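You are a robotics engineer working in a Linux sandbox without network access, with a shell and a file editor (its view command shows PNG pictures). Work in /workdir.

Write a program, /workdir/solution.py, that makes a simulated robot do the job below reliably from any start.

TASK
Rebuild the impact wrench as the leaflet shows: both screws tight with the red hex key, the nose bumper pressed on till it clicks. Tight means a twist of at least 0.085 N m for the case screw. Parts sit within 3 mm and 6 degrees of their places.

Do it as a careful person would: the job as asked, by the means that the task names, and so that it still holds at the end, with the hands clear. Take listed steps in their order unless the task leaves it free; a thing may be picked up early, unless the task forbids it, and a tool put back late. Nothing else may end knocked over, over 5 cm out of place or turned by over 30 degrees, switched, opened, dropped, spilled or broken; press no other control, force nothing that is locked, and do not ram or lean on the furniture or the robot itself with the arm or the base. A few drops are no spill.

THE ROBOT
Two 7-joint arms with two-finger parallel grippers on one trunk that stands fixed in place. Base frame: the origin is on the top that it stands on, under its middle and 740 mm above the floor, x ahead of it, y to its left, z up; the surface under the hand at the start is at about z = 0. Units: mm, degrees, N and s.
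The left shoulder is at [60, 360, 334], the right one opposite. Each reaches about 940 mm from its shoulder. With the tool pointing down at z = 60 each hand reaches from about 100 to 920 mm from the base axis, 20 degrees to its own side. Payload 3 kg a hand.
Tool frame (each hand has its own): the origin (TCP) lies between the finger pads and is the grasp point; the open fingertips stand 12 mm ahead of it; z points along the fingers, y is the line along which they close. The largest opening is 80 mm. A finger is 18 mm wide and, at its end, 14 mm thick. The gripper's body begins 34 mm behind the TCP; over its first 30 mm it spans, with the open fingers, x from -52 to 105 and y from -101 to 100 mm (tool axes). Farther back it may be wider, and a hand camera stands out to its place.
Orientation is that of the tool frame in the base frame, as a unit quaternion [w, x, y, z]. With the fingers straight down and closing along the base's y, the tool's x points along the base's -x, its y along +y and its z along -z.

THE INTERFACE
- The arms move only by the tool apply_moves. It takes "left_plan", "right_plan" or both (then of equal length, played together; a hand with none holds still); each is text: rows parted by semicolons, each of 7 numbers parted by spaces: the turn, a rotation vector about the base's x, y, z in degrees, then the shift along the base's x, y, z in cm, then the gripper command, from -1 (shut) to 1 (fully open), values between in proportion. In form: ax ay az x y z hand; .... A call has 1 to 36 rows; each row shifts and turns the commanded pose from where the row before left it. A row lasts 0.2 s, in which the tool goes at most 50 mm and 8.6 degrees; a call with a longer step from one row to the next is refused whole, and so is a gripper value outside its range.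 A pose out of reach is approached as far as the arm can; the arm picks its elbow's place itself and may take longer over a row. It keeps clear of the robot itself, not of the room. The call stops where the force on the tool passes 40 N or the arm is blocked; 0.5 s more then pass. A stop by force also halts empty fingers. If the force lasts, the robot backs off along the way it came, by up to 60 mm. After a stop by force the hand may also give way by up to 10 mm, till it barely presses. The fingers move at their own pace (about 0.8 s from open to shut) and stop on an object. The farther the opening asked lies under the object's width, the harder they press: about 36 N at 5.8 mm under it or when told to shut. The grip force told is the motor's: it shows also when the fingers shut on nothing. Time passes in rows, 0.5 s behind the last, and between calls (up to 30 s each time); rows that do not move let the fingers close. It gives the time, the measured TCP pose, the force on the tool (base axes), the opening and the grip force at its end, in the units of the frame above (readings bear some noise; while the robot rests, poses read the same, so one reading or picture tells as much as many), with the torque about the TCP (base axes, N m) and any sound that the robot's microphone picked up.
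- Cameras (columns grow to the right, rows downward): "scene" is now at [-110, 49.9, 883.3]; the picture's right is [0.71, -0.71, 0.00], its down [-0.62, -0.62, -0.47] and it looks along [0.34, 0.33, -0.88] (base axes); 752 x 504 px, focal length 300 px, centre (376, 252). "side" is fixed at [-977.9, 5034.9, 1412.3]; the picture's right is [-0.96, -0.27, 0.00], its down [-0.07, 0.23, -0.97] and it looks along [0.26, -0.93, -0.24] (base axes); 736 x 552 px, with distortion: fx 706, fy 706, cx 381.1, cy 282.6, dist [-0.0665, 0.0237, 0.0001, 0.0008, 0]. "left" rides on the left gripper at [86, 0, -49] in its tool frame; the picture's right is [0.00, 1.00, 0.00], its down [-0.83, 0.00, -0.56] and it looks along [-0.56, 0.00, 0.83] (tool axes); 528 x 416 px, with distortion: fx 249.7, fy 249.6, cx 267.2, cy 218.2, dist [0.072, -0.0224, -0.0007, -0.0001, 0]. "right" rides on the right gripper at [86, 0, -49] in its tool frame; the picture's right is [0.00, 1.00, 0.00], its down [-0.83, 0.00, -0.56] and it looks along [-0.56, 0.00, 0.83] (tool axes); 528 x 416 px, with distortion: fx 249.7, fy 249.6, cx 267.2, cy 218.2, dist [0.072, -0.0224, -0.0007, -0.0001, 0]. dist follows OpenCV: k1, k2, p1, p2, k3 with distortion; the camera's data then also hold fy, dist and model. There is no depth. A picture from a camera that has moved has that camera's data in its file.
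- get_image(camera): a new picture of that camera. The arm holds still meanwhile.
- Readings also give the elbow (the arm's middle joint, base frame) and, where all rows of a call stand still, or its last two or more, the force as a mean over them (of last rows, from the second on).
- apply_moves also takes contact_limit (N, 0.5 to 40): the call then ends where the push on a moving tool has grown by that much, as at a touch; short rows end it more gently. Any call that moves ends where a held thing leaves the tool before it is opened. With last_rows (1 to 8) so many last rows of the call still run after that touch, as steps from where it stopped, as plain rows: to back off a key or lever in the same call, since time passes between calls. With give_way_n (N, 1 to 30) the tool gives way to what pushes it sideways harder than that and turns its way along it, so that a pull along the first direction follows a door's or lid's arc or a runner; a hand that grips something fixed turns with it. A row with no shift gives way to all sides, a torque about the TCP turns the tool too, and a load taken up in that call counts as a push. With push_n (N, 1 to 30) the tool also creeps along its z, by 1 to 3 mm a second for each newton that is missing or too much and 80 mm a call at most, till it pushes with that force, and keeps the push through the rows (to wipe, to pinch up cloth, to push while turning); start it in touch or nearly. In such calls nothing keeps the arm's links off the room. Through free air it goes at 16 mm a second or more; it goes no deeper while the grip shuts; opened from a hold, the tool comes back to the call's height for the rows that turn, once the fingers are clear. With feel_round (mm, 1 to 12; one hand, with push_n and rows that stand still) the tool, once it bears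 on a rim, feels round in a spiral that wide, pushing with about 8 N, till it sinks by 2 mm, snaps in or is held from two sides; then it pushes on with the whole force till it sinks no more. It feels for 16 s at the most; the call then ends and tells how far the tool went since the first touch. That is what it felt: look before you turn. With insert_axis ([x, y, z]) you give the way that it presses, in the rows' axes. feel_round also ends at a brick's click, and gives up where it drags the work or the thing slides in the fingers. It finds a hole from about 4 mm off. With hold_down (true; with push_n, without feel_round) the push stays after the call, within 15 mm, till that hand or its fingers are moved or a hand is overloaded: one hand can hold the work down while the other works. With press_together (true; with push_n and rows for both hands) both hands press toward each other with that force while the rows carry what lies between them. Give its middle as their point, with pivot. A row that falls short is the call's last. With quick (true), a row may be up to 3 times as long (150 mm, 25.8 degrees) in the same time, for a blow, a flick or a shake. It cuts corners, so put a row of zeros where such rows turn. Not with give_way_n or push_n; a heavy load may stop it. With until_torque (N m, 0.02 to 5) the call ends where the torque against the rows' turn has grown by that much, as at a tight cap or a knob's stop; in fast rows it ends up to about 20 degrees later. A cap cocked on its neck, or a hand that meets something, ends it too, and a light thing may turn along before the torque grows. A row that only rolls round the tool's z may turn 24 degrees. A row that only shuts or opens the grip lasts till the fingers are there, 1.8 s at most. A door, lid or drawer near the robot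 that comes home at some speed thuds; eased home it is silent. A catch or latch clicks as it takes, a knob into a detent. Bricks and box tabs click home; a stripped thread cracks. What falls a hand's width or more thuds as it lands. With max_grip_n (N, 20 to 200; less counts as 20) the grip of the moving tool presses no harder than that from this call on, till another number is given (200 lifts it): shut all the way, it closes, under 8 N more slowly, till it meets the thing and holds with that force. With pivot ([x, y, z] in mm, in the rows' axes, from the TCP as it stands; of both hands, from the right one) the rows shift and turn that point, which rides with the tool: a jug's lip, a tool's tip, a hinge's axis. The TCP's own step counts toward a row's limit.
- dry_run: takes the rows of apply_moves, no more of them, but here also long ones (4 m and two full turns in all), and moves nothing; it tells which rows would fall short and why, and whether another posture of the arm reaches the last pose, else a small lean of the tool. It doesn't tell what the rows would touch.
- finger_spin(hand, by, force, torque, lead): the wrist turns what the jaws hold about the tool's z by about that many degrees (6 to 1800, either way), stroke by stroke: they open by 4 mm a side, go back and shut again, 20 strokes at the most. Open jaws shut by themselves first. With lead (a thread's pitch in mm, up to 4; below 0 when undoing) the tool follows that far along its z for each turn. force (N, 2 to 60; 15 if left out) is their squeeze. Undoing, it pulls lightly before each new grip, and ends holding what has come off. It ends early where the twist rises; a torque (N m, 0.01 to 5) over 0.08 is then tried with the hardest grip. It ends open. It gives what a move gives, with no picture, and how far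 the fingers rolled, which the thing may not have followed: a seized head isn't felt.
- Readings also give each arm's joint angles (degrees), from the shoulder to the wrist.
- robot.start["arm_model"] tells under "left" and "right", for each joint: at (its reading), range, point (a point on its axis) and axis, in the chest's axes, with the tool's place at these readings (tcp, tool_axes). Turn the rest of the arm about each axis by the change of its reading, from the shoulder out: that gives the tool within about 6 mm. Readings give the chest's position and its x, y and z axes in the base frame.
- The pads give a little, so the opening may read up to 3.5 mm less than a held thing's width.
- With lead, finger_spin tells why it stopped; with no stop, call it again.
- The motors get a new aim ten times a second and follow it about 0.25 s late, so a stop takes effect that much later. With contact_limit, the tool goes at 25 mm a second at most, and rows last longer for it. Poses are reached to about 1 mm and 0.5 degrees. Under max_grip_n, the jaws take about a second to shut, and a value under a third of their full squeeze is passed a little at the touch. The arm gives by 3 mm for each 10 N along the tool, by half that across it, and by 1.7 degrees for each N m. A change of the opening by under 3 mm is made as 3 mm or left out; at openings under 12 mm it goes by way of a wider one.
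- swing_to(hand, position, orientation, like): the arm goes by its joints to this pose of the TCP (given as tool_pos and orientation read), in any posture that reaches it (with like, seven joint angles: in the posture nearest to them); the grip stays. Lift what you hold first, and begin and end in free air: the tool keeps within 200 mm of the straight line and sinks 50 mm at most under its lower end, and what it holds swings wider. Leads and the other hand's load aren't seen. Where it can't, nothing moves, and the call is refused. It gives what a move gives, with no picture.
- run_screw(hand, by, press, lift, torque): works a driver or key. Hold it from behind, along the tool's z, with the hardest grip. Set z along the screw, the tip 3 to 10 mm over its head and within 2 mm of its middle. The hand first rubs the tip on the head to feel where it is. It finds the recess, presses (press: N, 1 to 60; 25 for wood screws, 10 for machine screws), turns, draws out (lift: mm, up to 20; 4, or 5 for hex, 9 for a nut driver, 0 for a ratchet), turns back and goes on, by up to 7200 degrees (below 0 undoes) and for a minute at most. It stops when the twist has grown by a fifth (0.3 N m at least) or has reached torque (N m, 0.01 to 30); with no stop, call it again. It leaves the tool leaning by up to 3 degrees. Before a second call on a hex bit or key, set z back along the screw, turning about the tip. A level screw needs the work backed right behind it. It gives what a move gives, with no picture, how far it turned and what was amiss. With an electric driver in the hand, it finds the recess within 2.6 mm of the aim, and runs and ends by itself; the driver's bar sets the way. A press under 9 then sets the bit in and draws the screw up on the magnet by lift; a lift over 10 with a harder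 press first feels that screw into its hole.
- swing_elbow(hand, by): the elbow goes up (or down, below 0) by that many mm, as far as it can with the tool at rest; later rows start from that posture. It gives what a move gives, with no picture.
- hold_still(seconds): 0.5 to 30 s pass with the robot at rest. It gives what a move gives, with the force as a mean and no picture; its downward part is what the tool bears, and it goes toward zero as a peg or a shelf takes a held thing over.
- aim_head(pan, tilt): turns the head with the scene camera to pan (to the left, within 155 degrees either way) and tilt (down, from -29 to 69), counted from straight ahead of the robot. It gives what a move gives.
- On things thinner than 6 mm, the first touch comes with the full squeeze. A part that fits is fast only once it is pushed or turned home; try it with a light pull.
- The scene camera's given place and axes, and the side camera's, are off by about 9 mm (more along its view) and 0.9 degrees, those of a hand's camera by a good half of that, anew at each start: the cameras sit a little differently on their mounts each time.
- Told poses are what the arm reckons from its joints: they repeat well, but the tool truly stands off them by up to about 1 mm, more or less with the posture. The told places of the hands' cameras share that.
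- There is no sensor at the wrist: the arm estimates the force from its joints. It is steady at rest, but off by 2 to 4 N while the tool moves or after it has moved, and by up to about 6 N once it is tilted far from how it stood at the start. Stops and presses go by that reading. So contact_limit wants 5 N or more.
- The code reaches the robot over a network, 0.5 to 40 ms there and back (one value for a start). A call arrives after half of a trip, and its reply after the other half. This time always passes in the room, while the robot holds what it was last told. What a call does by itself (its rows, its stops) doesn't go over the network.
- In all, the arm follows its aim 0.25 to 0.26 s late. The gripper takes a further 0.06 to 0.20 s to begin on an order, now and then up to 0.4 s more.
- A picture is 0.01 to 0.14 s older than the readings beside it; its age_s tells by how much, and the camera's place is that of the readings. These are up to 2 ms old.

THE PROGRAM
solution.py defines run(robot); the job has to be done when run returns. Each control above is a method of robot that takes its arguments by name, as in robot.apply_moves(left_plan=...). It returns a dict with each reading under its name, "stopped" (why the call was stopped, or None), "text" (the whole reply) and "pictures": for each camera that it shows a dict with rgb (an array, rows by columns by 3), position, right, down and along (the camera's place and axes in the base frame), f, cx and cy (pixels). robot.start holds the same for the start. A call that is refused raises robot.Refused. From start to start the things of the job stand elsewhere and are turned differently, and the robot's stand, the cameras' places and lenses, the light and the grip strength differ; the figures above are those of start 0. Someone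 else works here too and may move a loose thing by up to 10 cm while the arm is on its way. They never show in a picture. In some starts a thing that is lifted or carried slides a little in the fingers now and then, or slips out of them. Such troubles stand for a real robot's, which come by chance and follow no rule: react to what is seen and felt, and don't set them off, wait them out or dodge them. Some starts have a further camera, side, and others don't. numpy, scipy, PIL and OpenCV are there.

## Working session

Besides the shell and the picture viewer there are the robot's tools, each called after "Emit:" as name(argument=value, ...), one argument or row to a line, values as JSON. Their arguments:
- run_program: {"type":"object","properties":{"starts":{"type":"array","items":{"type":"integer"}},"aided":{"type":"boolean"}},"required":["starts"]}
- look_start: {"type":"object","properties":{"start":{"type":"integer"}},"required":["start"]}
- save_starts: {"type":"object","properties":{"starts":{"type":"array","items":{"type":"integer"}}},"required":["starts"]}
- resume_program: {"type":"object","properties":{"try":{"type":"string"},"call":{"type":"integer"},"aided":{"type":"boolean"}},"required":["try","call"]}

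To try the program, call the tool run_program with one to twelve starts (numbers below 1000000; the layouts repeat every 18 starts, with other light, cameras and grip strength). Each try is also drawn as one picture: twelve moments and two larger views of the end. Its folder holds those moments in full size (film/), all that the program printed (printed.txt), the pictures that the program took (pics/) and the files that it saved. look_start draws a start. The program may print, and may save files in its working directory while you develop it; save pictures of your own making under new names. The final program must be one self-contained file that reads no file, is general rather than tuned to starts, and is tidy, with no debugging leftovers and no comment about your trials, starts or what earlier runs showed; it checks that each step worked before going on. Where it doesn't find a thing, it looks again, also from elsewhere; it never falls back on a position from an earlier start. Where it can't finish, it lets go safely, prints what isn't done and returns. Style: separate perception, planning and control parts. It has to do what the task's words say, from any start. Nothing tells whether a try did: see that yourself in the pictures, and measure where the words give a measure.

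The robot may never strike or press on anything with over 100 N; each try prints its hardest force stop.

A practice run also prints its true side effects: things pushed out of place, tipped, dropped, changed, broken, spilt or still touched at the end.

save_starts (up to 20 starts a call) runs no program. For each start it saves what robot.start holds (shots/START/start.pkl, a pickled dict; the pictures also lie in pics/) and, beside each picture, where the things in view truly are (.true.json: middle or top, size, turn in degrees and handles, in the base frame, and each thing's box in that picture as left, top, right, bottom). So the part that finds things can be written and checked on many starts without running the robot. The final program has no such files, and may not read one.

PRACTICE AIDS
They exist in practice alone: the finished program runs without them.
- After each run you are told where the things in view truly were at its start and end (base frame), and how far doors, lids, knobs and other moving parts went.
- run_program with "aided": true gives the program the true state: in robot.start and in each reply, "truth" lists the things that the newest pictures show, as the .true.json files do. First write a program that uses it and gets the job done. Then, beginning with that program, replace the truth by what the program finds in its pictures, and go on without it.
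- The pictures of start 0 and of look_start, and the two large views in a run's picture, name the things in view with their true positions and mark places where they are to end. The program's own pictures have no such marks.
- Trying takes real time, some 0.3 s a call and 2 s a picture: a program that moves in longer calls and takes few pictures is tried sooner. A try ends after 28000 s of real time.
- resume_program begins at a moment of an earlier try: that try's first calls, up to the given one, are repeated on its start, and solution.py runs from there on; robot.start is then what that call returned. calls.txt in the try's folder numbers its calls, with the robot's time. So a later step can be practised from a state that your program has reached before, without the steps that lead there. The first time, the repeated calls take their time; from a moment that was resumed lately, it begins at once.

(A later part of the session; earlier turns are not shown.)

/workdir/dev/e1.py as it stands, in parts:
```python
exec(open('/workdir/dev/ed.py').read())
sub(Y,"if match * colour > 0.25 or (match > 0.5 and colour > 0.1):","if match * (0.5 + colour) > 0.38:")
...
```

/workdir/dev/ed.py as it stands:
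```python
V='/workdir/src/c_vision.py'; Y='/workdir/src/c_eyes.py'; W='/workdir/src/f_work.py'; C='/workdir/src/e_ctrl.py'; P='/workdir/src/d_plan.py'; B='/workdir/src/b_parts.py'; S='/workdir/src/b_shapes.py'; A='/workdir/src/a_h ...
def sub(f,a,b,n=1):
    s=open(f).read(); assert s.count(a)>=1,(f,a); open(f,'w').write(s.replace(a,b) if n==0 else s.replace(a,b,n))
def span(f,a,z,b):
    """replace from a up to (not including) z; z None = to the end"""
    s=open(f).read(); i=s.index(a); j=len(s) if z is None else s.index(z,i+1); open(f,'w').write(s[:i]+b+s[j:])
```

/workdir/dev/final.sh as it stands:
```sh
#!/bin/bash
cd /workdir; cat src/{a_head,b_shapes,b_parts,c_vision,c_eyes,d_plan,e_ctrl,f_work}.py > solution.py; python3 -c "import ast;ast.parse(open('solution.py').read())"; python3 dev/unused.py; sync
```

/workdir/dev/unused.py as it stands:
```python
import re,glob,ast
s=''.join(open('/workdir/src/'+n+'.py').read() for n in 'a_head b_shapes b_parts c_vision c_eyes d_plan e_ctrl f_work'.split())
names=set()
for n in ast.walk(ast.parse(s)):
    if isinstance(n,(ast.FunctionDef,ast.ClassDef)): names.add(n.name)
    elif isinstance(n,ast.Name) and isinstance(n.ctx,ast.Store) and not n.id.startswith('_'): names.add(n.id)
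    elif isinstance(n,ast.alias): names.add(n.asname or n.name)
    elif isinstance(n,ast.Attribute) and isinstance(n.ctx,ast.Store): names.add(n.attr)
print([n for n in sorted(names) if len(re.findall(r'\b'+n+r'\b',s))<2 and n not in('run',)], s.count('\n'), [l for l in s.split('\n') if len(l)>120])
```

Emit:
resume_program(
  try="069_start166",
  call=622,
  aided=true,
)

```text
start 166: the program ran to its end; ended at 1139 s after 15 calls; force stops 0; side effects: none; picture: runs/070_start166/film.png
truly, at the start (base frame, mm): planet gear middle [375.0, 253.0, 5.0], turned -38.0 degrees; ring gear spindle middle [180.0, 171.0, 34.0], turned 32.0 degrees; spring seat middle [395.0, 355.0, 6.0], turned 111.0 degrees; hammer spring middle [207.0, 336.0, 11.0], turned 138.0 degrees; striking hammer middle [295.0, 260.0, 13.0], turned -59.0 degrees; square drive anvil middle [457.0, 284.0, 25.0], turned 90.0 degrees; thrust washer middle [290.0, -25.0, 14.0], turned -90.0 degrees; hammer case middle [404.0, -173.0, 46.0], turned -146.0 degrees; nose bumper middle [416.0, -25.0, 6.0], turned -149.0 degrees; leaflet middle [609.0, 131.0, 133.0], turned -89.0 degrees; red hex key middle [225.0, -210.0, 62.0], turned 0.0 degrees
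truly, at the end (base frame, mm): ring gear spindle middle [286.0, 101.0, 104.0], turned -65.0 degrees; hammer spring middle [286.0, 101.0, 100.0], turned 33.0 degrees; striking hammer middle [286.0, 101.0, 125.0], turned -89.0 degrees; square drive anvil middle [286.0, 101.0, 155.0], turned 90.0 degrees; hammer case middle [287.0, 101.0, 116.0], turned -87.0 degrees; case screw middle [285.0, 141.0, 100.0], turned 31.0 degrees; case screw middle [378.0, 67.0, 18.0], turned -85.0 degrees; nose bumper middle [287.0, 101.0, 154.0], turned -164.0 degrees; red hex key middle [347.0, -82.0, 8.0], turned -136.0 degrees; leaflet middle [609.0, 131.0, 133.0], turned -89.0 degrees
start [('striking hammer', [([286.0, 101.0, 125.0], -80.0)]), ('square drive anvil', [([286.0, 101.0, 155.0], 104.0)]), ('hammer case', [([287.0, 101.0, 116.0], -87.0)])]
look [('striking hammer', [([286.0, 101.0, 125.0], -80.0)]), ('square drive anvil', [([286.0, 101.0, 155.0], 104.0)]), ('hammer case', [([287.0, 101.0, 116.0], -87.0)])]
glide yaw 13.9 None [ 49. -20.  -1. 165.  -0.  34.  63.] [-0.17, 0.04, 0.06] [1.0, 2.2, 0.1]
glide yaw -43.2 None [ 58. -20. -10. 165.  -6.  34.  10.] [-0.27, 0.1, 0.0] [1.3, 1.9, 0.2]
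glide yaw 0.2 None [ 51. -19.  -3. 165.  -2.  34.  50.] [-0.12, 0.18, -0.04] [1.1, 1.8, 0.7]
glide yaw 0.2 None [ 51. -23.  -3. 164.  -2.  38.  50.] [-0.38, 0.09, 0.09] [1.1, 2.3, -1.4]
look [('striking hammer', [([286.0, 101.0, 125.0], -89.0)]), ('square drive anvil', [([286.0, 101.0, 155.0], 90.0)]), ('hammer case', [([287.0, 101.0, 116.0], -87.0)])]
glide yaw 0.2 None [ 50. -38.  -1. 152.  -1.  65.  50.] [-0.31, 0.11, -0.04] [0.6, 3.5, -1.1]
```

```bash
cd /workdir; bash dev/final.sh; cp -r src dev/src_v17; diff -r dev/src_v16 src; awk 'length>120' solution.py | head; md5sum solution.py; ls -la --time-style=full-iso runs/070_start166 | head; head -c 600 runs/070_start166/calls.txt | head -3
```

```text
['__post_init__'] 2720 ["        The hidden hammer may have gone along, so the anvil first goes on till its wings have set the hammer's lugs right."]
diff -r dev/src_v16/d_plan.py src/d_plan.py
800a801
> ANVIL_PLAY = 43  # Degrees from its place till its wings meet the hammer's lugs.
diff -r dev/src_v16/f_work.py src/f_work.py
460,461c460,461
<     def jog(hand, grip, goal, width):
<         """Lower the fingers round a part that stands on the motor, and slide or turn it a little."""
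---
>     def jog(hand, grip, goals, width):
>         """Lower the fingers round a part that stands on the motor, and slide or turn it through these poses."""
465c465,466
<             hand.glide(goal, step=2)
---
>             for goal in goals:
>                 hand.glide(goal, step=2)
480c481
<             self.jog(hand, grip, goal @ inverse(case.pose) @ grip, CASE.width)
---
>             self.jog(hand, grip, [goal @ inverse(case.pose) @ grip], CASE.width)
542c543,546
<         """The anvil spins freely in the case. If the work has jogged it round, turn it back by its square drive."""
---
>         """The anvil spins freely in the case. If the work has jogged it round, turn it back by its square drive.
> 
>         The hidden hammer may have gone along, so the anvil first goes on till its wings have set the hammer's lugs right.
>         """
553c557,558
<             self.jog(hand, grip, pointing_down(grip[:3, 3], yaw_of(above)), DRIVE_WIDTH)
---
>             goals = [pointing_down(grip[:3, 3], yaw_of(above) - by) for by in (np.sign(turn) * ANVIL_PLAY, 0)]
>             self.jog(hand, grip, goals, DRIVE_WIDTH)
        The hidden hammer may have gone along, so the anvil first goes on till its wings have set the hammer's lugs right.
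b6c47060eefc057e6db9aa74f1e43ca6  solution.py
total 1716
drwxr-xr-x   4 agent agent    4096 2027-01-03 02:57:12.764182438 +0000 .
drwxr-xr-x 177 agent agent    4096 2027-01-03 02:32:13.156119187 +0000 ..
-rw-r--r--   1 agent agent   14164 1970-01-01 00:00:00.000000000 +0000 calls.txt
drwxr-xr-x   2 agent agent    4096 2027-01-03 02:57:12.756182437 +0000 film
-rw-r--r--   1 agent agent 1579240 1970-01-01 00:00:00.000000000 +0000 film.png
drwxr-xr-x   2 agent agent    4096 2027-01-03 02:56:53.715913850 +0000 pics
-rw-r--r--   1 agent agent     975 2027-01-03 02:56:54.966297094 +0000 printed.txt
-rw-r--r--   1 agent agent  138118 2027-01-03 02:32:13.160119187 +0000 solution.py
1 3.0 s swing_to
2 5.0 s swing_to
3 6.5 s swing_to
```

```bash
cd /workdir; python - <<'E'
exec(open('dev/ed.py').read())
sub(W,"The hidden hammer may have gone along, so the anvil first goes on till its wings have set the hammer's lugs right.","The hidden hammer may have gone along, so the anvil first goes on till its wings have driven that back.")
E
bash dev/final.sh; rm -rf dev/src_v17; cp -r src dev/src_v17; for r in runs/06[789]*; do echo $r $(stat -c %y $r/solution.py | cut -c12-19) $(stat -c %y $r/printed.txt | cut -c12-19) $(stat -c %y $r/film | cut -c12-19) $(tail -1 $r/calls.txt); done; nproc; uptime
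```

```text
['__post_init__'] 2720 []
runs/067_start149 22:51:33 23:45:20 23:46:04 1602 3001.1 s apply_moves
runs/067_start150 22:51:33 22:51:34 23:18:23 676 1307.3 s apply_moves
runs/067_start151 22:52:10 22:52:10 23:16:16 655 1210.9 s apply_moves
runs/067_start152 22:51:39 22:56:15 23:15:38 645 1160.7 s apply_moves
runs/067_start153 22:51:39 22:58:41 23:32:35 943 1917.7 s apply_moves
runs/067_start154 22:52:00 23:42:38 00:10:38 1500 2986.7 s apply_moves
runs/067_start156 22:52:11 00:03:31 00:04:17 1310 3000.8 s swing_to
runs/067_start157 22:51:59 22:51:59 23:17:33 730 1278.4 s apply_moves
runs/068_start158 00:36:28 00:36:28 01:06:00 732 1478.4 s apply_moves
runs/068_start159 00:36:42 00:36:42 00:58:56 705 1148.0 s apply_moves
runs/068_start160 00:36:42 00:36:43 01:00:29 695 1232.8 s apply_moves
runs/068_start161 00:36:28 00:36:28 01:07:56 886 1637.4 s apply_moves
runs/068_start162 00:36:29 00:36:29 01:02:06 727 1211.8 s apply_moves
runs/068_start163 00:36:26 00:36:27 01:32:23 1238 2634.0 s apply_moves
runs/069_start164 01:42:38 01:42:39 02:03:17 670 1122.7 s apply_moves
runs/069_start165 01:42:38 01:42:39 02:01:23 598 1032.9 s apply_moves
runs/069_start166 01:42:39 01:42:39 02:05:07 636 1073.3 s apply_moves
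runs/069_start167 01:42:38 01:42:39 02:05:58 702 1211.8 s apply_moves
runs/069_start168 01:42:48 01:42:48 02:04:52 664 1238.4 s apply_moves
2
 02:59:22 up 1 day, 10:15,  0 users,  load average: 0.00, 0.00, 0.00
```

Emit:
run_program(
  starts=[169,170,171,172,173,174,175,176],
)

```text
start 169: the program ran to its end; ended at 1092 s after 609 calls; force stops 0; side effects: none; picture: runs/071_start169/film.png
truly, at the start (base frame, mm): planet gear middle [333.0, 85.0, 5.0], turned -131.0 degrees; planet gear middle [296.0, 196.0, 5.0], turned -128.0 degrees; planet gear middle [212.0, 237.0, 5.0], turned -139.0 degrees; ring gear spindle middle [165.0, -89.0, 34.0], turned -102.0 degrees; spring seat middle [120.0, 70.0, 6.0], turned -105.0 degrees; hammer spring middle [533.0, 204.0, 11.0], turned 138.0 degrees; striking hammer middle [89.0, 198.0, 13.0], turned 148.0 degrees; square drive anvil middle [413.0, 236.0, 25.0], turned -128.0 degrees; thrust washer middle [290.0, -125.0, 14.0], turned -90.0 degrees; hammer case middle [428.0, -130.0, 46.0], turned -117.0 degrees; nose bumper middle [340.0, -304.0, 6.0], turned -8.0 degrees; leaflet middle [644.0, -57.0, 133.0], turned -88.0 degrees; red hex key middle [225.0, -310.0, 62.0], turned 0.0 degrees
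truly, at the end (base frame, mm): square drive anvil middle [285.0, 0.0, 155.0], turned -90.0 degrees; hammer case middle [286.0, 0.0, 116.0], turned -90.0 degrees; case screw middle [285.0, 41.0, 100.0], turned -112.0 degrees; case screw middle [285.0, -41.0, 100.0], turned 67.0 degrees; nose bumper middle [286.0, 0.0, 154.0], turned -98.0 degrees; red hex key middle [224.0, -312.0, 62.0], turned 0.0 degrees; leaflet middle [644.0, -57.0, 133.0], turned -88.0 degrees

start 170: the program ran to its end; ended at 1182 s after 650 calls; force stops 0; side effects: none; picture: runs/071_start170/film.png
truly, at the start (base frame, mm): planet gear middle [176.0, 58.0, 5.0], turned 53.0 degrees; planet gear middle [495.0, 120.0, 5.0], turned 45.0 degrees; planet gear middle [476.0, 302.0, 5.0], turned -18.0 degrees; ring gear spindle middle [186.0, 225.0, 34.0], turned -31.0 degrees; spring seat middle [264.0, 419.0, 6.0], turned 125.0 degrees; hammer spring middle [204.0, 332.0, 11.0], turned -144.0 degrees; striking hammer middle [379.0, 12.0, 13.0], turned -32.0 degrees; square drive anvil middle [185.0, 137.0, 25.0], turned 66.0 degrees; thrust washer middle [290.0, -25.0, 14.0], turned -90.0 degrees; hammer case middle [408.0, -295.0, 46.0], turned -101.0 degrees; case screw middle [225.0, -135.0, 40.0], turned -90.0 degrees; nose bumper middle [387.0, -74.0, 6.0], turned -161.0 degrees; leaflet middle [653.0, -22.0, 133.0], turned -98.0 degrees
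truly, at the end (base frame, mm): planet gear middle [299.0, 100.0, 75.0], turned 170.0 degrees; planet gear middle [278.0, 112.0, 75.0], turned -51.0 degrees; planet gear middle [278.0, 88.0, 75.0], turned 117.0 degrees; ring gear spindle middle [284.0, 100.0, 104.0], turned 179.0 degrees; hammer spring middle [285.0, 101.0, 100.0], turned -44.0 degrees; striking hammer middle [284.0, 100.0, 125.0], turned 90.0 degrees; square drive anvil middle [285.0, 100.0, 155.0], turned 89.0 degrees; thrust washer middle [285.0, 100.0, 140.0], turned -30.0 degrees; hammer case middle [285.0, 99.0, 116.0], turned -91.0 degrees; case screw middle [285.0, 141.0, 100.0], turned 26.0 degrees; case screw middle [285.0, 59.0, 100.0], turned 69.0 degrees; nose bumper middle [285.0, 99.0, 154.0], turned -132.0 degrees; red hex key middle [224.0, -210.0, 62.0], turned 1.0 degrees

start 171: the program ran to its end; ended at 2611 s after 1314 calls; force stops 0; side effects: none; picture: runs/071_start171/film.png
truly, at the start (base frame, mm): planet gear middle [403.0, 47.0, 5.0], turned -4.0 degrees; planet gear middle [372.0, 221.0, 5.0], turned -35.0 degrees; planet gear middle [491.0, 53.0, 5.0], turned 37.0 degrees; ring gear spindle middle [149.0, -251.0, 34.0], turned -38.0 degrees; spring seat middle [166.0, 53.0, 6.0], turned 146.0 degrees; hammer spring middle [83.0, 73.0, 11.0], turned -110.0 degrees; striking hammer middle [262.0, 212.0, 13.0], turned -115.0 degrees; square drive anvil middle [158.0, 281.0, 25.0], turned 173.0 degrees; thrust washer middle [290.0, -225.0, 14.0], turned -90.0 degrees; hammer case middle [166.0, -116.0, 46.0], turned -122.0 degrees; case screw middle [225.0, -285.0, 40.0], turned -90.0 degrees; case screw middle [225.0, -335.0, 40.0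], turned -90.0 degrees; nose bumper middle [412.0, -257.0, 6.0], turned 42.0 degrees; leaflet middle [663.0, -81.0, 133.0], turned -95.0 degrees; red hex key middle [225.0, -410.0, 62.0], turned 0.0 degrees
truly, at the end (base frame, mm): striking hammer middle [284.0, -100.0, 125.0], turned -90.0 degrees; square drive anvil middle [285.0, -100.0, 155.0], turned -90.0 degrees; hammer case middle [285.0, -100.0, 116.0], turned -91.0 degrees; case screw middle [285.0, -59.0, 100.0], turned -70.0 degrees; case screw middle [285.0, -141.0, 100.0], turned 109.0 degrees; nose bumper middle [285.0, -100.0, 154.0], turned -34.0 degrees; red hex key middle [226.0, -409.0, 62.0], turned 180.0 degrees

start 172: the program ran to its end; ended at 1414 s after 951 calls; force stops 1, the hardest at 40 N; side effects: none; picture: runs/071_start172/film.png
truly, at the start (base frame, mm): planet gear middle [143.0, 2.0, 5.0], turned -152.0 degrees; planet gear middle [345.0, -228.0, 5.0], turned 105.0 degrees; planet gear middle [192.0, -134.0, 5.0], turned -89.0 degrees; ring gear spindle middle [113.0, 147.0, 34.0], turned 54.0 degrees; spring seat middle [214.0, -33.0, 6.0], turned -40.0 degrees; hammer spring middle [306.0, 66.0, 11.0], turned -152.0 degrees; striking hammer middle [435.0, -234.0, 13.0], turned -138.0 degrees; square drive anvil middle [302.0, 139.0, 25.0], turned 22.0 degrees; thrust washer middle [290.0, -225.0, 14.0], turned -90.0 degrees; hammer case middle [401.0, 25.0, 46.0], turned -169.0 degrees; case screw middle [225.0, -285.0, 40.0], turned -90.0 degrees; case screw middle [225.0, -335.0, 40.0], turned -90.0 degrees; nose bumper middle [444.0, -373.0, 6.0], turned 79.0 degrees; leaflet middle [648.0, -82.0, 133.0], turned -81.0 degrees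; red hex key middle [225.0, -410.0, 62.0], turned 0.0 degrees
truly, at the end (base frame, mm): planet gear middle [278.0, -112.0, 75.0], turned -61.0 degrees; planet gear middle [278.0, -88.0, 75.0], turned 92.0 degrees; planet gear middle [298.0, -100.0, 75.0], turned -104.0 degrees; ring gear spindle middle [285.0, -100.0, 104.0], turned -39.0 degrees; spring seat middle [285.0, -100.0, 92.0], turned -69.0 degrees; hammer spring middle [285.0, -99.0, 100.0], turned -166.0 degrees; striking hammer middle [285.0, -100.0, 125.0], turned -90.0 degrees; square drive anvil middle [285.0, -100.0, 155.0], turned 89.0 degrees; thrust washer middle [286.0, -100.0, 140.0], turned -122.0 degrees; hammer case middle [285.0, -101.0, 116.0], turned -90.0 degrees; case screw middle [285.0, -59.0, 100.0], turned -70.0 degrees; case screw middle [285.0, -141.0, 100.0], turned 127.0 degrees; nose bumper middle [285.0, -101.0, 154.0], turned 94.0 degrees; red hex key middle [225.0, -410.0, 62.0], turned 1.0 degrees; cross plate middle [235.0, 1044.0, 29.0], turned -90.0 degrees; cross plate middle [235.0, 1088.0, 29.0], turned -90.0 degrees

start 173: the program ran to its end; ended at 1121 s after 633 calls; force stops 0; side effects: none; picture: runs/071_start173/film.png
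truly, at the start (base frame, mm): planet gear middle [179.0, 88.0, 5.0], turned -167.0 degrees; planet gear middle [374.0, 430.0, 5.0], turned 151.0 degrees; planet gear middle [419.0, 537.0, 5.0], turned -86.0 degrees; ring gear spindle middle [233.0, 499.0, 34.0], turned 161.0 degrees; spring seat middle [540.0, 426.0, 6.0], turned -71.0 degrees; hammer spring middle [442.0, 413.0, 11.0], turned -170.0 degrees; striking hammer middle [236.0, 314.0, 13.0], turned 144.0 degrees; square drive anvil middle [317.0, 337.0, 25.0], turned 120.0 degrees; thrust washer middle [290.0, 75.0, 14.0], turned -90.0 degrees; hammer case middle [373.0, -26.0, 46.0], turned -123.0 degrees; case screw middle [225.0, 15.0, 40.0], turned -90.0 degrees; case screw middle [225.0, -35.0, 40.0], turned -90.0 degrees; nose bumper middle [137.0, -58.0, 6.0], turned -41.0 degrees; leaflet middle [599.0, 152.0, 133.0], turned -88.0 degrees; red hex key middle [225.0, -110.0, 62.0], turned 0.0 degrees
truly, at the end (base frame, mm): planet gear middle [298.0, 200.0, 75.0], turned -153.0 degrees; planet gear middle [278.0, 212.0, 75.0], turned 106.0 degrees; ring gear spindle middle [284.0, 201.0, 104.0], turned 71.0 degrees; spring seat middle [284.0, 201.0, 92.0], turned 159.0 degrees; hammer spring middle [284.0, 200.0, 100.0], turned -156.0 degrees; striking hammer middle [284.0, 201.0, 125.0], turned 90.0 degrees; square drive anvil middle [284.0, 201.0, 155.0], turned 89.0 degrees; thrust washer middle [284.0, 201.0, 140.0], turned 29.0 degrees; hammer case middle [284.0, 200.0, 116.0], turned -90.0 degrees; case screw middle [285.0, 241.0, 100.0], turned 11.0 degrees; case screw middle [285.0, 159.0, 100.0], turned 103.0 degrees; nose bumper middle [284.0, 200.0, 154.0], turned 49.0 degrees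; red hex key middle [224.0, -111.0, 62.0], turned -1.0 degrees; leaflet middle [599.0, 152.0, 133.0], turned -88.0 degrees

start 174: the program ran to its end; ended at 1167 s after 642 calls; force stops 0; side effects: none; picture: runs/071_start174/film.png
truly, at the start (base frame, mm): planet gear middle [371.0, -75.0, 5.0], turned 157.0 degrees; planet gear middle [350.0, -134.0, 5.0], turned 44.0 degrees; planet gear middle [375.0, 148.0, 5.0], turned 106.0 degrees; ring gear spindle middle [198.0, -78.0, 34.0], turned 4.0 degrees; spring seat middle [293.0, 128.0, 6.0], turned -9.0 degrees; hammer spring middle [219.0, 326.0, 11.0], turned 53.0 degrees; striking hammer middle [380.0, 234.0, 13.0], turned -13.0 degrees; square drive anvil middle [214.0, 97.0, 25.0], turned -147.0 degrees; thrust washer middle [290.0, -125.0, 14.0], turned -90.0 degrees; hammer case middle [468.0, -111.0, 46.0], turned -143.0 degrees; case screw middle [225.0, -185.0, 40.0], turned -90.0 degrees; nose bumper middle [96.0, 60.0, 6.0], turned 1.0 degrees; leaflet middle [657.0, -7.0, 133.0], turned -95.0 degrees
truly, at the end (base frame, mm): planet gear middle [299.0, 0.0, 75.0], turned -114.0 degrees; planet gear middle [279.0, 12.0, 75.0], turned -16.0 degrees; planet gear middle [278.0, -12.0, 75.0], turned 31.0 degrees; ring gear spindle middle [285.0, 0.0, 104.0], turned 110.0 degrees; spring seat middle [286.0, 0.0, 92.0], turned -24.0 degrees; hammer spring middle [286.0, 1.0, 100.0], turned 98.0 degrees; striking hammer middle [285.0, 0.0, 125.0], turned -91.0 degrees; square drive anvil middle [286.0, 0.0, 155.0], turned 90.0 degrees; thrust washer middle [286.0, 0.0, 140.0], turned -150.0 degrees; hammer case middle [285.0, 0.0, 116.0], turned -90.0 degrees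; case screw middle [285.0, 41.0, 100.0], turned -71.0 degrees; case screw middle [285.0, -41.0, 100.0], turned 70.0 degrees; nose bumper middle [285.0, 0.0, 154.0], turned -29.0 degrees; red hex key middle [225.0, -310.0, 62.0], turned 0.0 degrees; leaflet middle [657.0, -7.0, 133.0], turned -95.0 degrees

start 175: the program ran to its end; ended at 1785 s after 1021 calls; force stops 0; side effects: none; picture: runs/071_start175/film.png
truly, at the start (base frame, mm): planet gear middle [233.0, 81.0, 5.0], turned -104.0 degrees; planet gear middle [180.0, -75.0, 5.0], turned 46.0 degrees; planet gear middle [307.0, 69.0, 5.0], turned -124.0 degrees; ring gear spindle middle [172.0, -183.0, 34.0], turned 107.0 degrees; spring seat middle [90.0, 175.0, 6.0], turned -9.0 degrees; hammer spring middle [360.0, 279.0, 11.0], turned -112.0 degrees; striking hammer middle [338.0, 142.0, 13.0], turned -111.0 degrees; square drive anvil middle [247.0, 140.0, 25.0], turned 41.0 degrees; thrust washer middle [290.0, -225.0, 14.0], turned -90.0 degrees; hammer case middle [435.0, -348.0, 46.0], turned -98.0 degrees; nose bumper middle [322.0, -384.0, 6.0], turned -34.0 degrees; leaflet middle [620.0, -132.0, 133.0], turned -93.0 degrees; red hex key middle [225.0, -410.0, 62.0], turned 0.0 degrees
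truly, at the end (base frame, mm): ring gear spindle middle [285.0, -100.0, 104.0], turned 62.0 degrees; hammer spring middle [286.0, -100.0, 100.0], turned -67.0 degrees; striking hammer middle [285.0, -100.0, 125.0], turned -92.0 degrees; square drive anvil middle [285.0, -100.0, 155.0], turned 89.0 degrees; thrust washer middle [285.0, -100.0, 140.0], turned -122.0 degrees; hammer case middle [286.0, -101.0, 116.0], turned -90.0 degrees; case screw middle [285.0, -59.0, 100.0], turned -106.0 degrees; case screw middle [285.0, -141.0, 100.0], turned 121.0 degrees; nose bumper middle [286.0, -101.0, 154.0], turned -123.0 degrees; red hex key middle [224.0, -408.0, 62.0], turned 0.0 degrees; leaflet middle [620.0, -132.0, 133.0], turned -93.0 degrees

start 176: the program ran to its end; ended at 1137 s after 642 calls; force stops 1, the hardest at 40 N; side effects: none; picture: runs/071_start176/film.png
truly, at the start (base frame, mm): ring gear spindle middle [396.0, -48.0, 34.0], turned -23.0 degrees; spring seat middle [205.0, 315.0, 6.0], turned -49.0 degrees; hammer spring middle [475.0, 262.0, 11.0], turned -60.0 degrees; striking hammer middle [247.0, 229.0, 13.0], turned -87.0 degrees; square drive anvil middle [337.0, 175.0, 25.0], turned -20.0 degrees; thrust washer middle [290.0, -75.0, 14.0], turned -90.0 degrees; hammer case middle [153.0, -23.0, 46.0], turned 111.0 degrees; nose bumper middle [179.0, 93.0, 6.0], turned -162.0 degrees; leaflet middle [634.0, 129.0, 133.0], turned -96.0 degrees; red hex key middle [225.0, -260.0, 62.0], turned 0.0 degrees
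truly, at the end (base frame, mm): ring gear spindle middle [284.0, 50.0, 104.0], turned -84.0 degrees; spring seat middle [284.0, 50.0, 92.0], turned 116.0 degrees; hammer spring middle [284.0, 50.0, 100.0], turned 0.0 degrees; striking hammer middle [284.0, 49.0, 125.0], turned -90.0 degrees; square drive anvil middle [284.0, 50.0, 155.0], turned -90.0 degrees; hammer case middle [284.0, 50.0, 116.0], turned 90.0 degrees; case screw middle [285.0, 9.0, 100.0], turned 111.0 degrees; case screw middle [285.0, 91.0, 100.0], turned -106.0 degrees; nose bumper middle [284.0, 50.0, 154.0], turned -88.0 degrees; red hex key middle [226.0, -261.0, 62.0], turned 1.0 degrees; leaflet middle [634.0, 129.0, 133.0], turned -96.0 degrees
```

```bash
cd /workdir; for r in runs/071*; do echo $r printed=$(wc -c < $r/printed.txt) screw=$(grep -c run_screw $r/calls.txt) $(cmp $r/solution.py solution.py && echo same); done; grep -nE "open\(|pickle|truth|print\(" solution.py; python - <<'E'
import cv2,glob,numpy as np
cs=[]
for r in sorted(glob.glob('runs/071*')):
    im=cv2.imread(r+'/film.png'); h,w=im.shape[:2]
    c=cv2.resize(im[int(h*0.55):],(900,int(900*h*0.45/w)),interpolation=cv2.INTER_AREA); cv2.putText(c,r[-3:],(5,25),0,.8,(0,255,255),2); cs.append(c)
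H=min(c.shape[0] for c in cs); cs=[c[:H] for c in cs]
cv2.imwrite('m.png',np.vstack([np.hstack(cs[i:i+2]) for i in range(0,8,2)]))
E
```

```text
runs/071_start169 printed=0 screw=8 same
runs/071_start170 printed=0 screw=9 same
runs/071_start171 printed=0 screw=12 same
runs/071_start172 printed=0 screw=9 same
runs/071_start173 printed=0 screw=9 same
runs/071_start174 printed=0 screw=9 same
runs/071_start175 printed=0 screw=11 same
runs/071_start176 printed=0 screw=9 same
2698:                print(f"While leaving: {error}")
2719:        print(f"Stopped because {trouble}. Not done: {'; '.join(words for words, _ in steps)}.")
```

View /workdir/m.png

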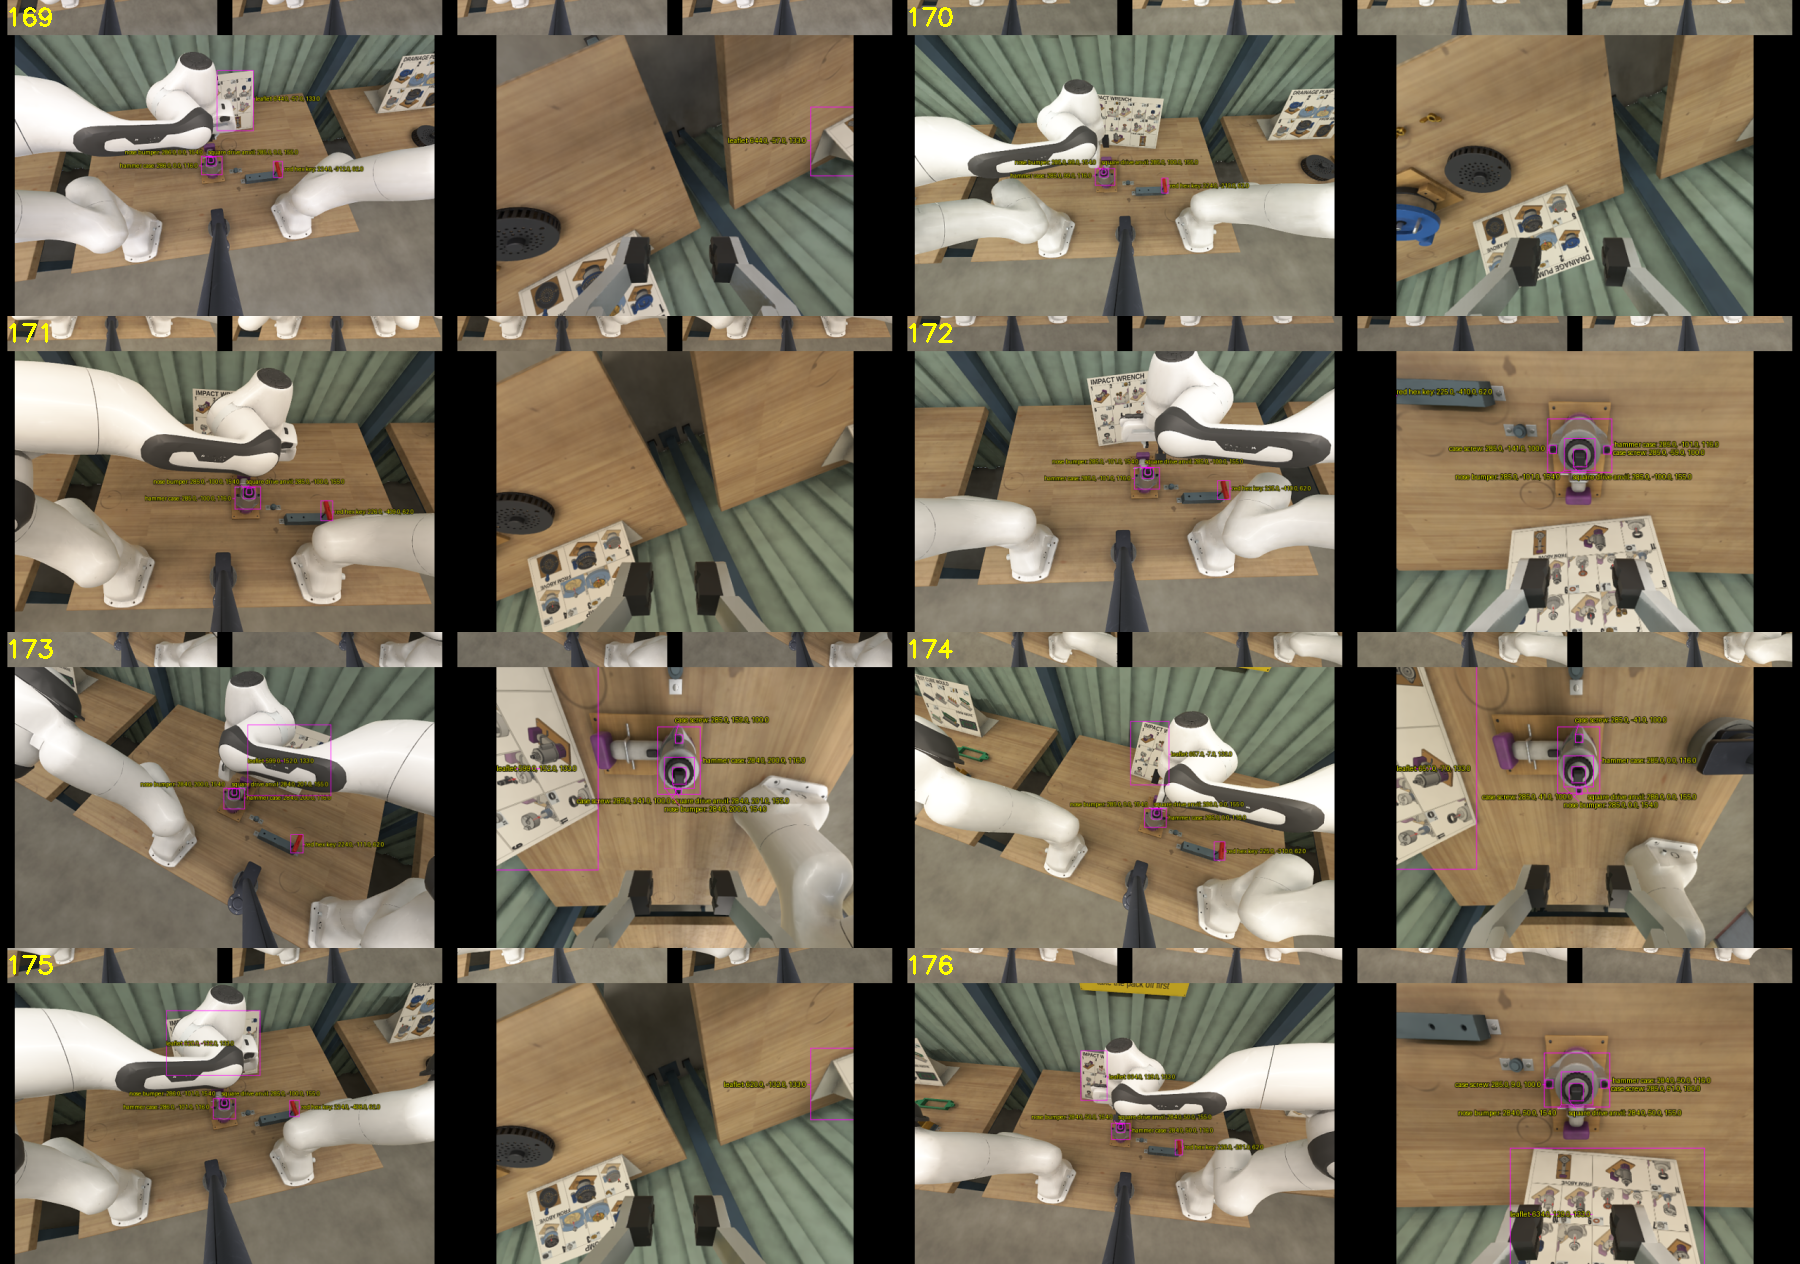

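```bash
cd /workdir; cat > dev/k18.py <<'E'
import sys,glob,cv2,numpy as np
run=sys.argv[1]
P={int(f.split('/')[-1].split('_')[0]):f for f in glob.glob(run+'/pics/*_[lr]*.png')}
L=[l.split() for l in open(run+'/calls.txt')]
G=[int(l[0]) for l in L if l[3]=='get_image']; F=[P[k] for k in sorted(P) if k>0]; P=dict(zip(G,F))
ks=[k for k in sorted(P) if k>40]; n=int(sys.argv[3]); ks=[ks[i] for i in np.unique(np.linspace(0,len(ks)-1,n).astype(int))]
cells=[]
for k in ks:
    im=cv2.imread(P[k])[::-1,::-1]; im=(255*(im/255)**0.8).astype(np.uint8)
    c=cv2.resize(im[60:340,125:405],(135,135),interpolation=cv2.INTER_AREA); cv2.putText(c,'%d'%k,(3,12),0,.42,(0,255,255)); cells.append(c)
while len(cells)%14: cells.append(np.zeros_like(cells[0]))
cv2.imwrite(sys.argv[2],np.vstack([np.hstack(cells[i:i+14]) for i in range(0,len(cells),14)]))
print(run,len(G),'screw calls',[l[0] for l in L if l[3]=='run_screw'])
E
python dev/k18.py runs/071_start171 m0.png 168; python dev/k18.py runs/071_start172 m1.png 154; python dev/k18.py runs/071_start175 m2.png 154; grep -n "def key_shape" -A14 src/b_parts.py
```

```text
runs/071_start171 270 screw calls ['884', '903', '949', '968', '987', '1006', '1025', '1044', '1063', '1107', '1126', '1146']
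runs/071_start172 174 screw calls ['641', '660', '679', '698', '717', '736', '755', '774', '818']
runs/071_start175 174 screw calls ['485', '535', '554', '573', '592', '611', '630', '649', '668', '712', '732']
82:def key_shape():
83-    edges = [line((-33, y, 114.2), (33, y, 114.2), 20) for y in (7.05, -7.05)] + [circle(2.6, 0.2, count=40)]
84-    edges += [line((x, -4, z), (x, 4, z), 20) for x in (37.4, -37.4) for z in (115.3, 100.2)]
85-    patch = Patch(RED, lattice([0, -16, 16, -32, 32], [-2, 2], [112]),
86-                  np.r_[lattice([-25, 0, 25], [-17, 17], [112]), lattice([-47, 47], [0], [112])])
87-    return Shape([Prism(rectangle(37.6, 7.3), 100.2, 114.4), Tube(2.7, 0, 101)], edges, [Tube(2.85, 1, 80)], [patch],
88-                 range(0, 180, 10), (-6, -3, 0, 3, 6))
89-
90-
91-def plate_shape():
92-    """The motor's plate with its three pins and two screw holes; its top is at z = 0."""
93-    middle, ear = 33.8, 8.8
94-    spread = np.degrees(np.arccos((middle - ear) / HOLE_RADIUS))
95-    pins = [Tube(2.4, 0, 12, at=PIN_RADIUS * heading(angle)[:2]) for angle in PIN_BEARINGS]
96-    solids, edges = [Tube(5.2, 0, 10), Tube(middle, -8, 0)] + pins, []
```

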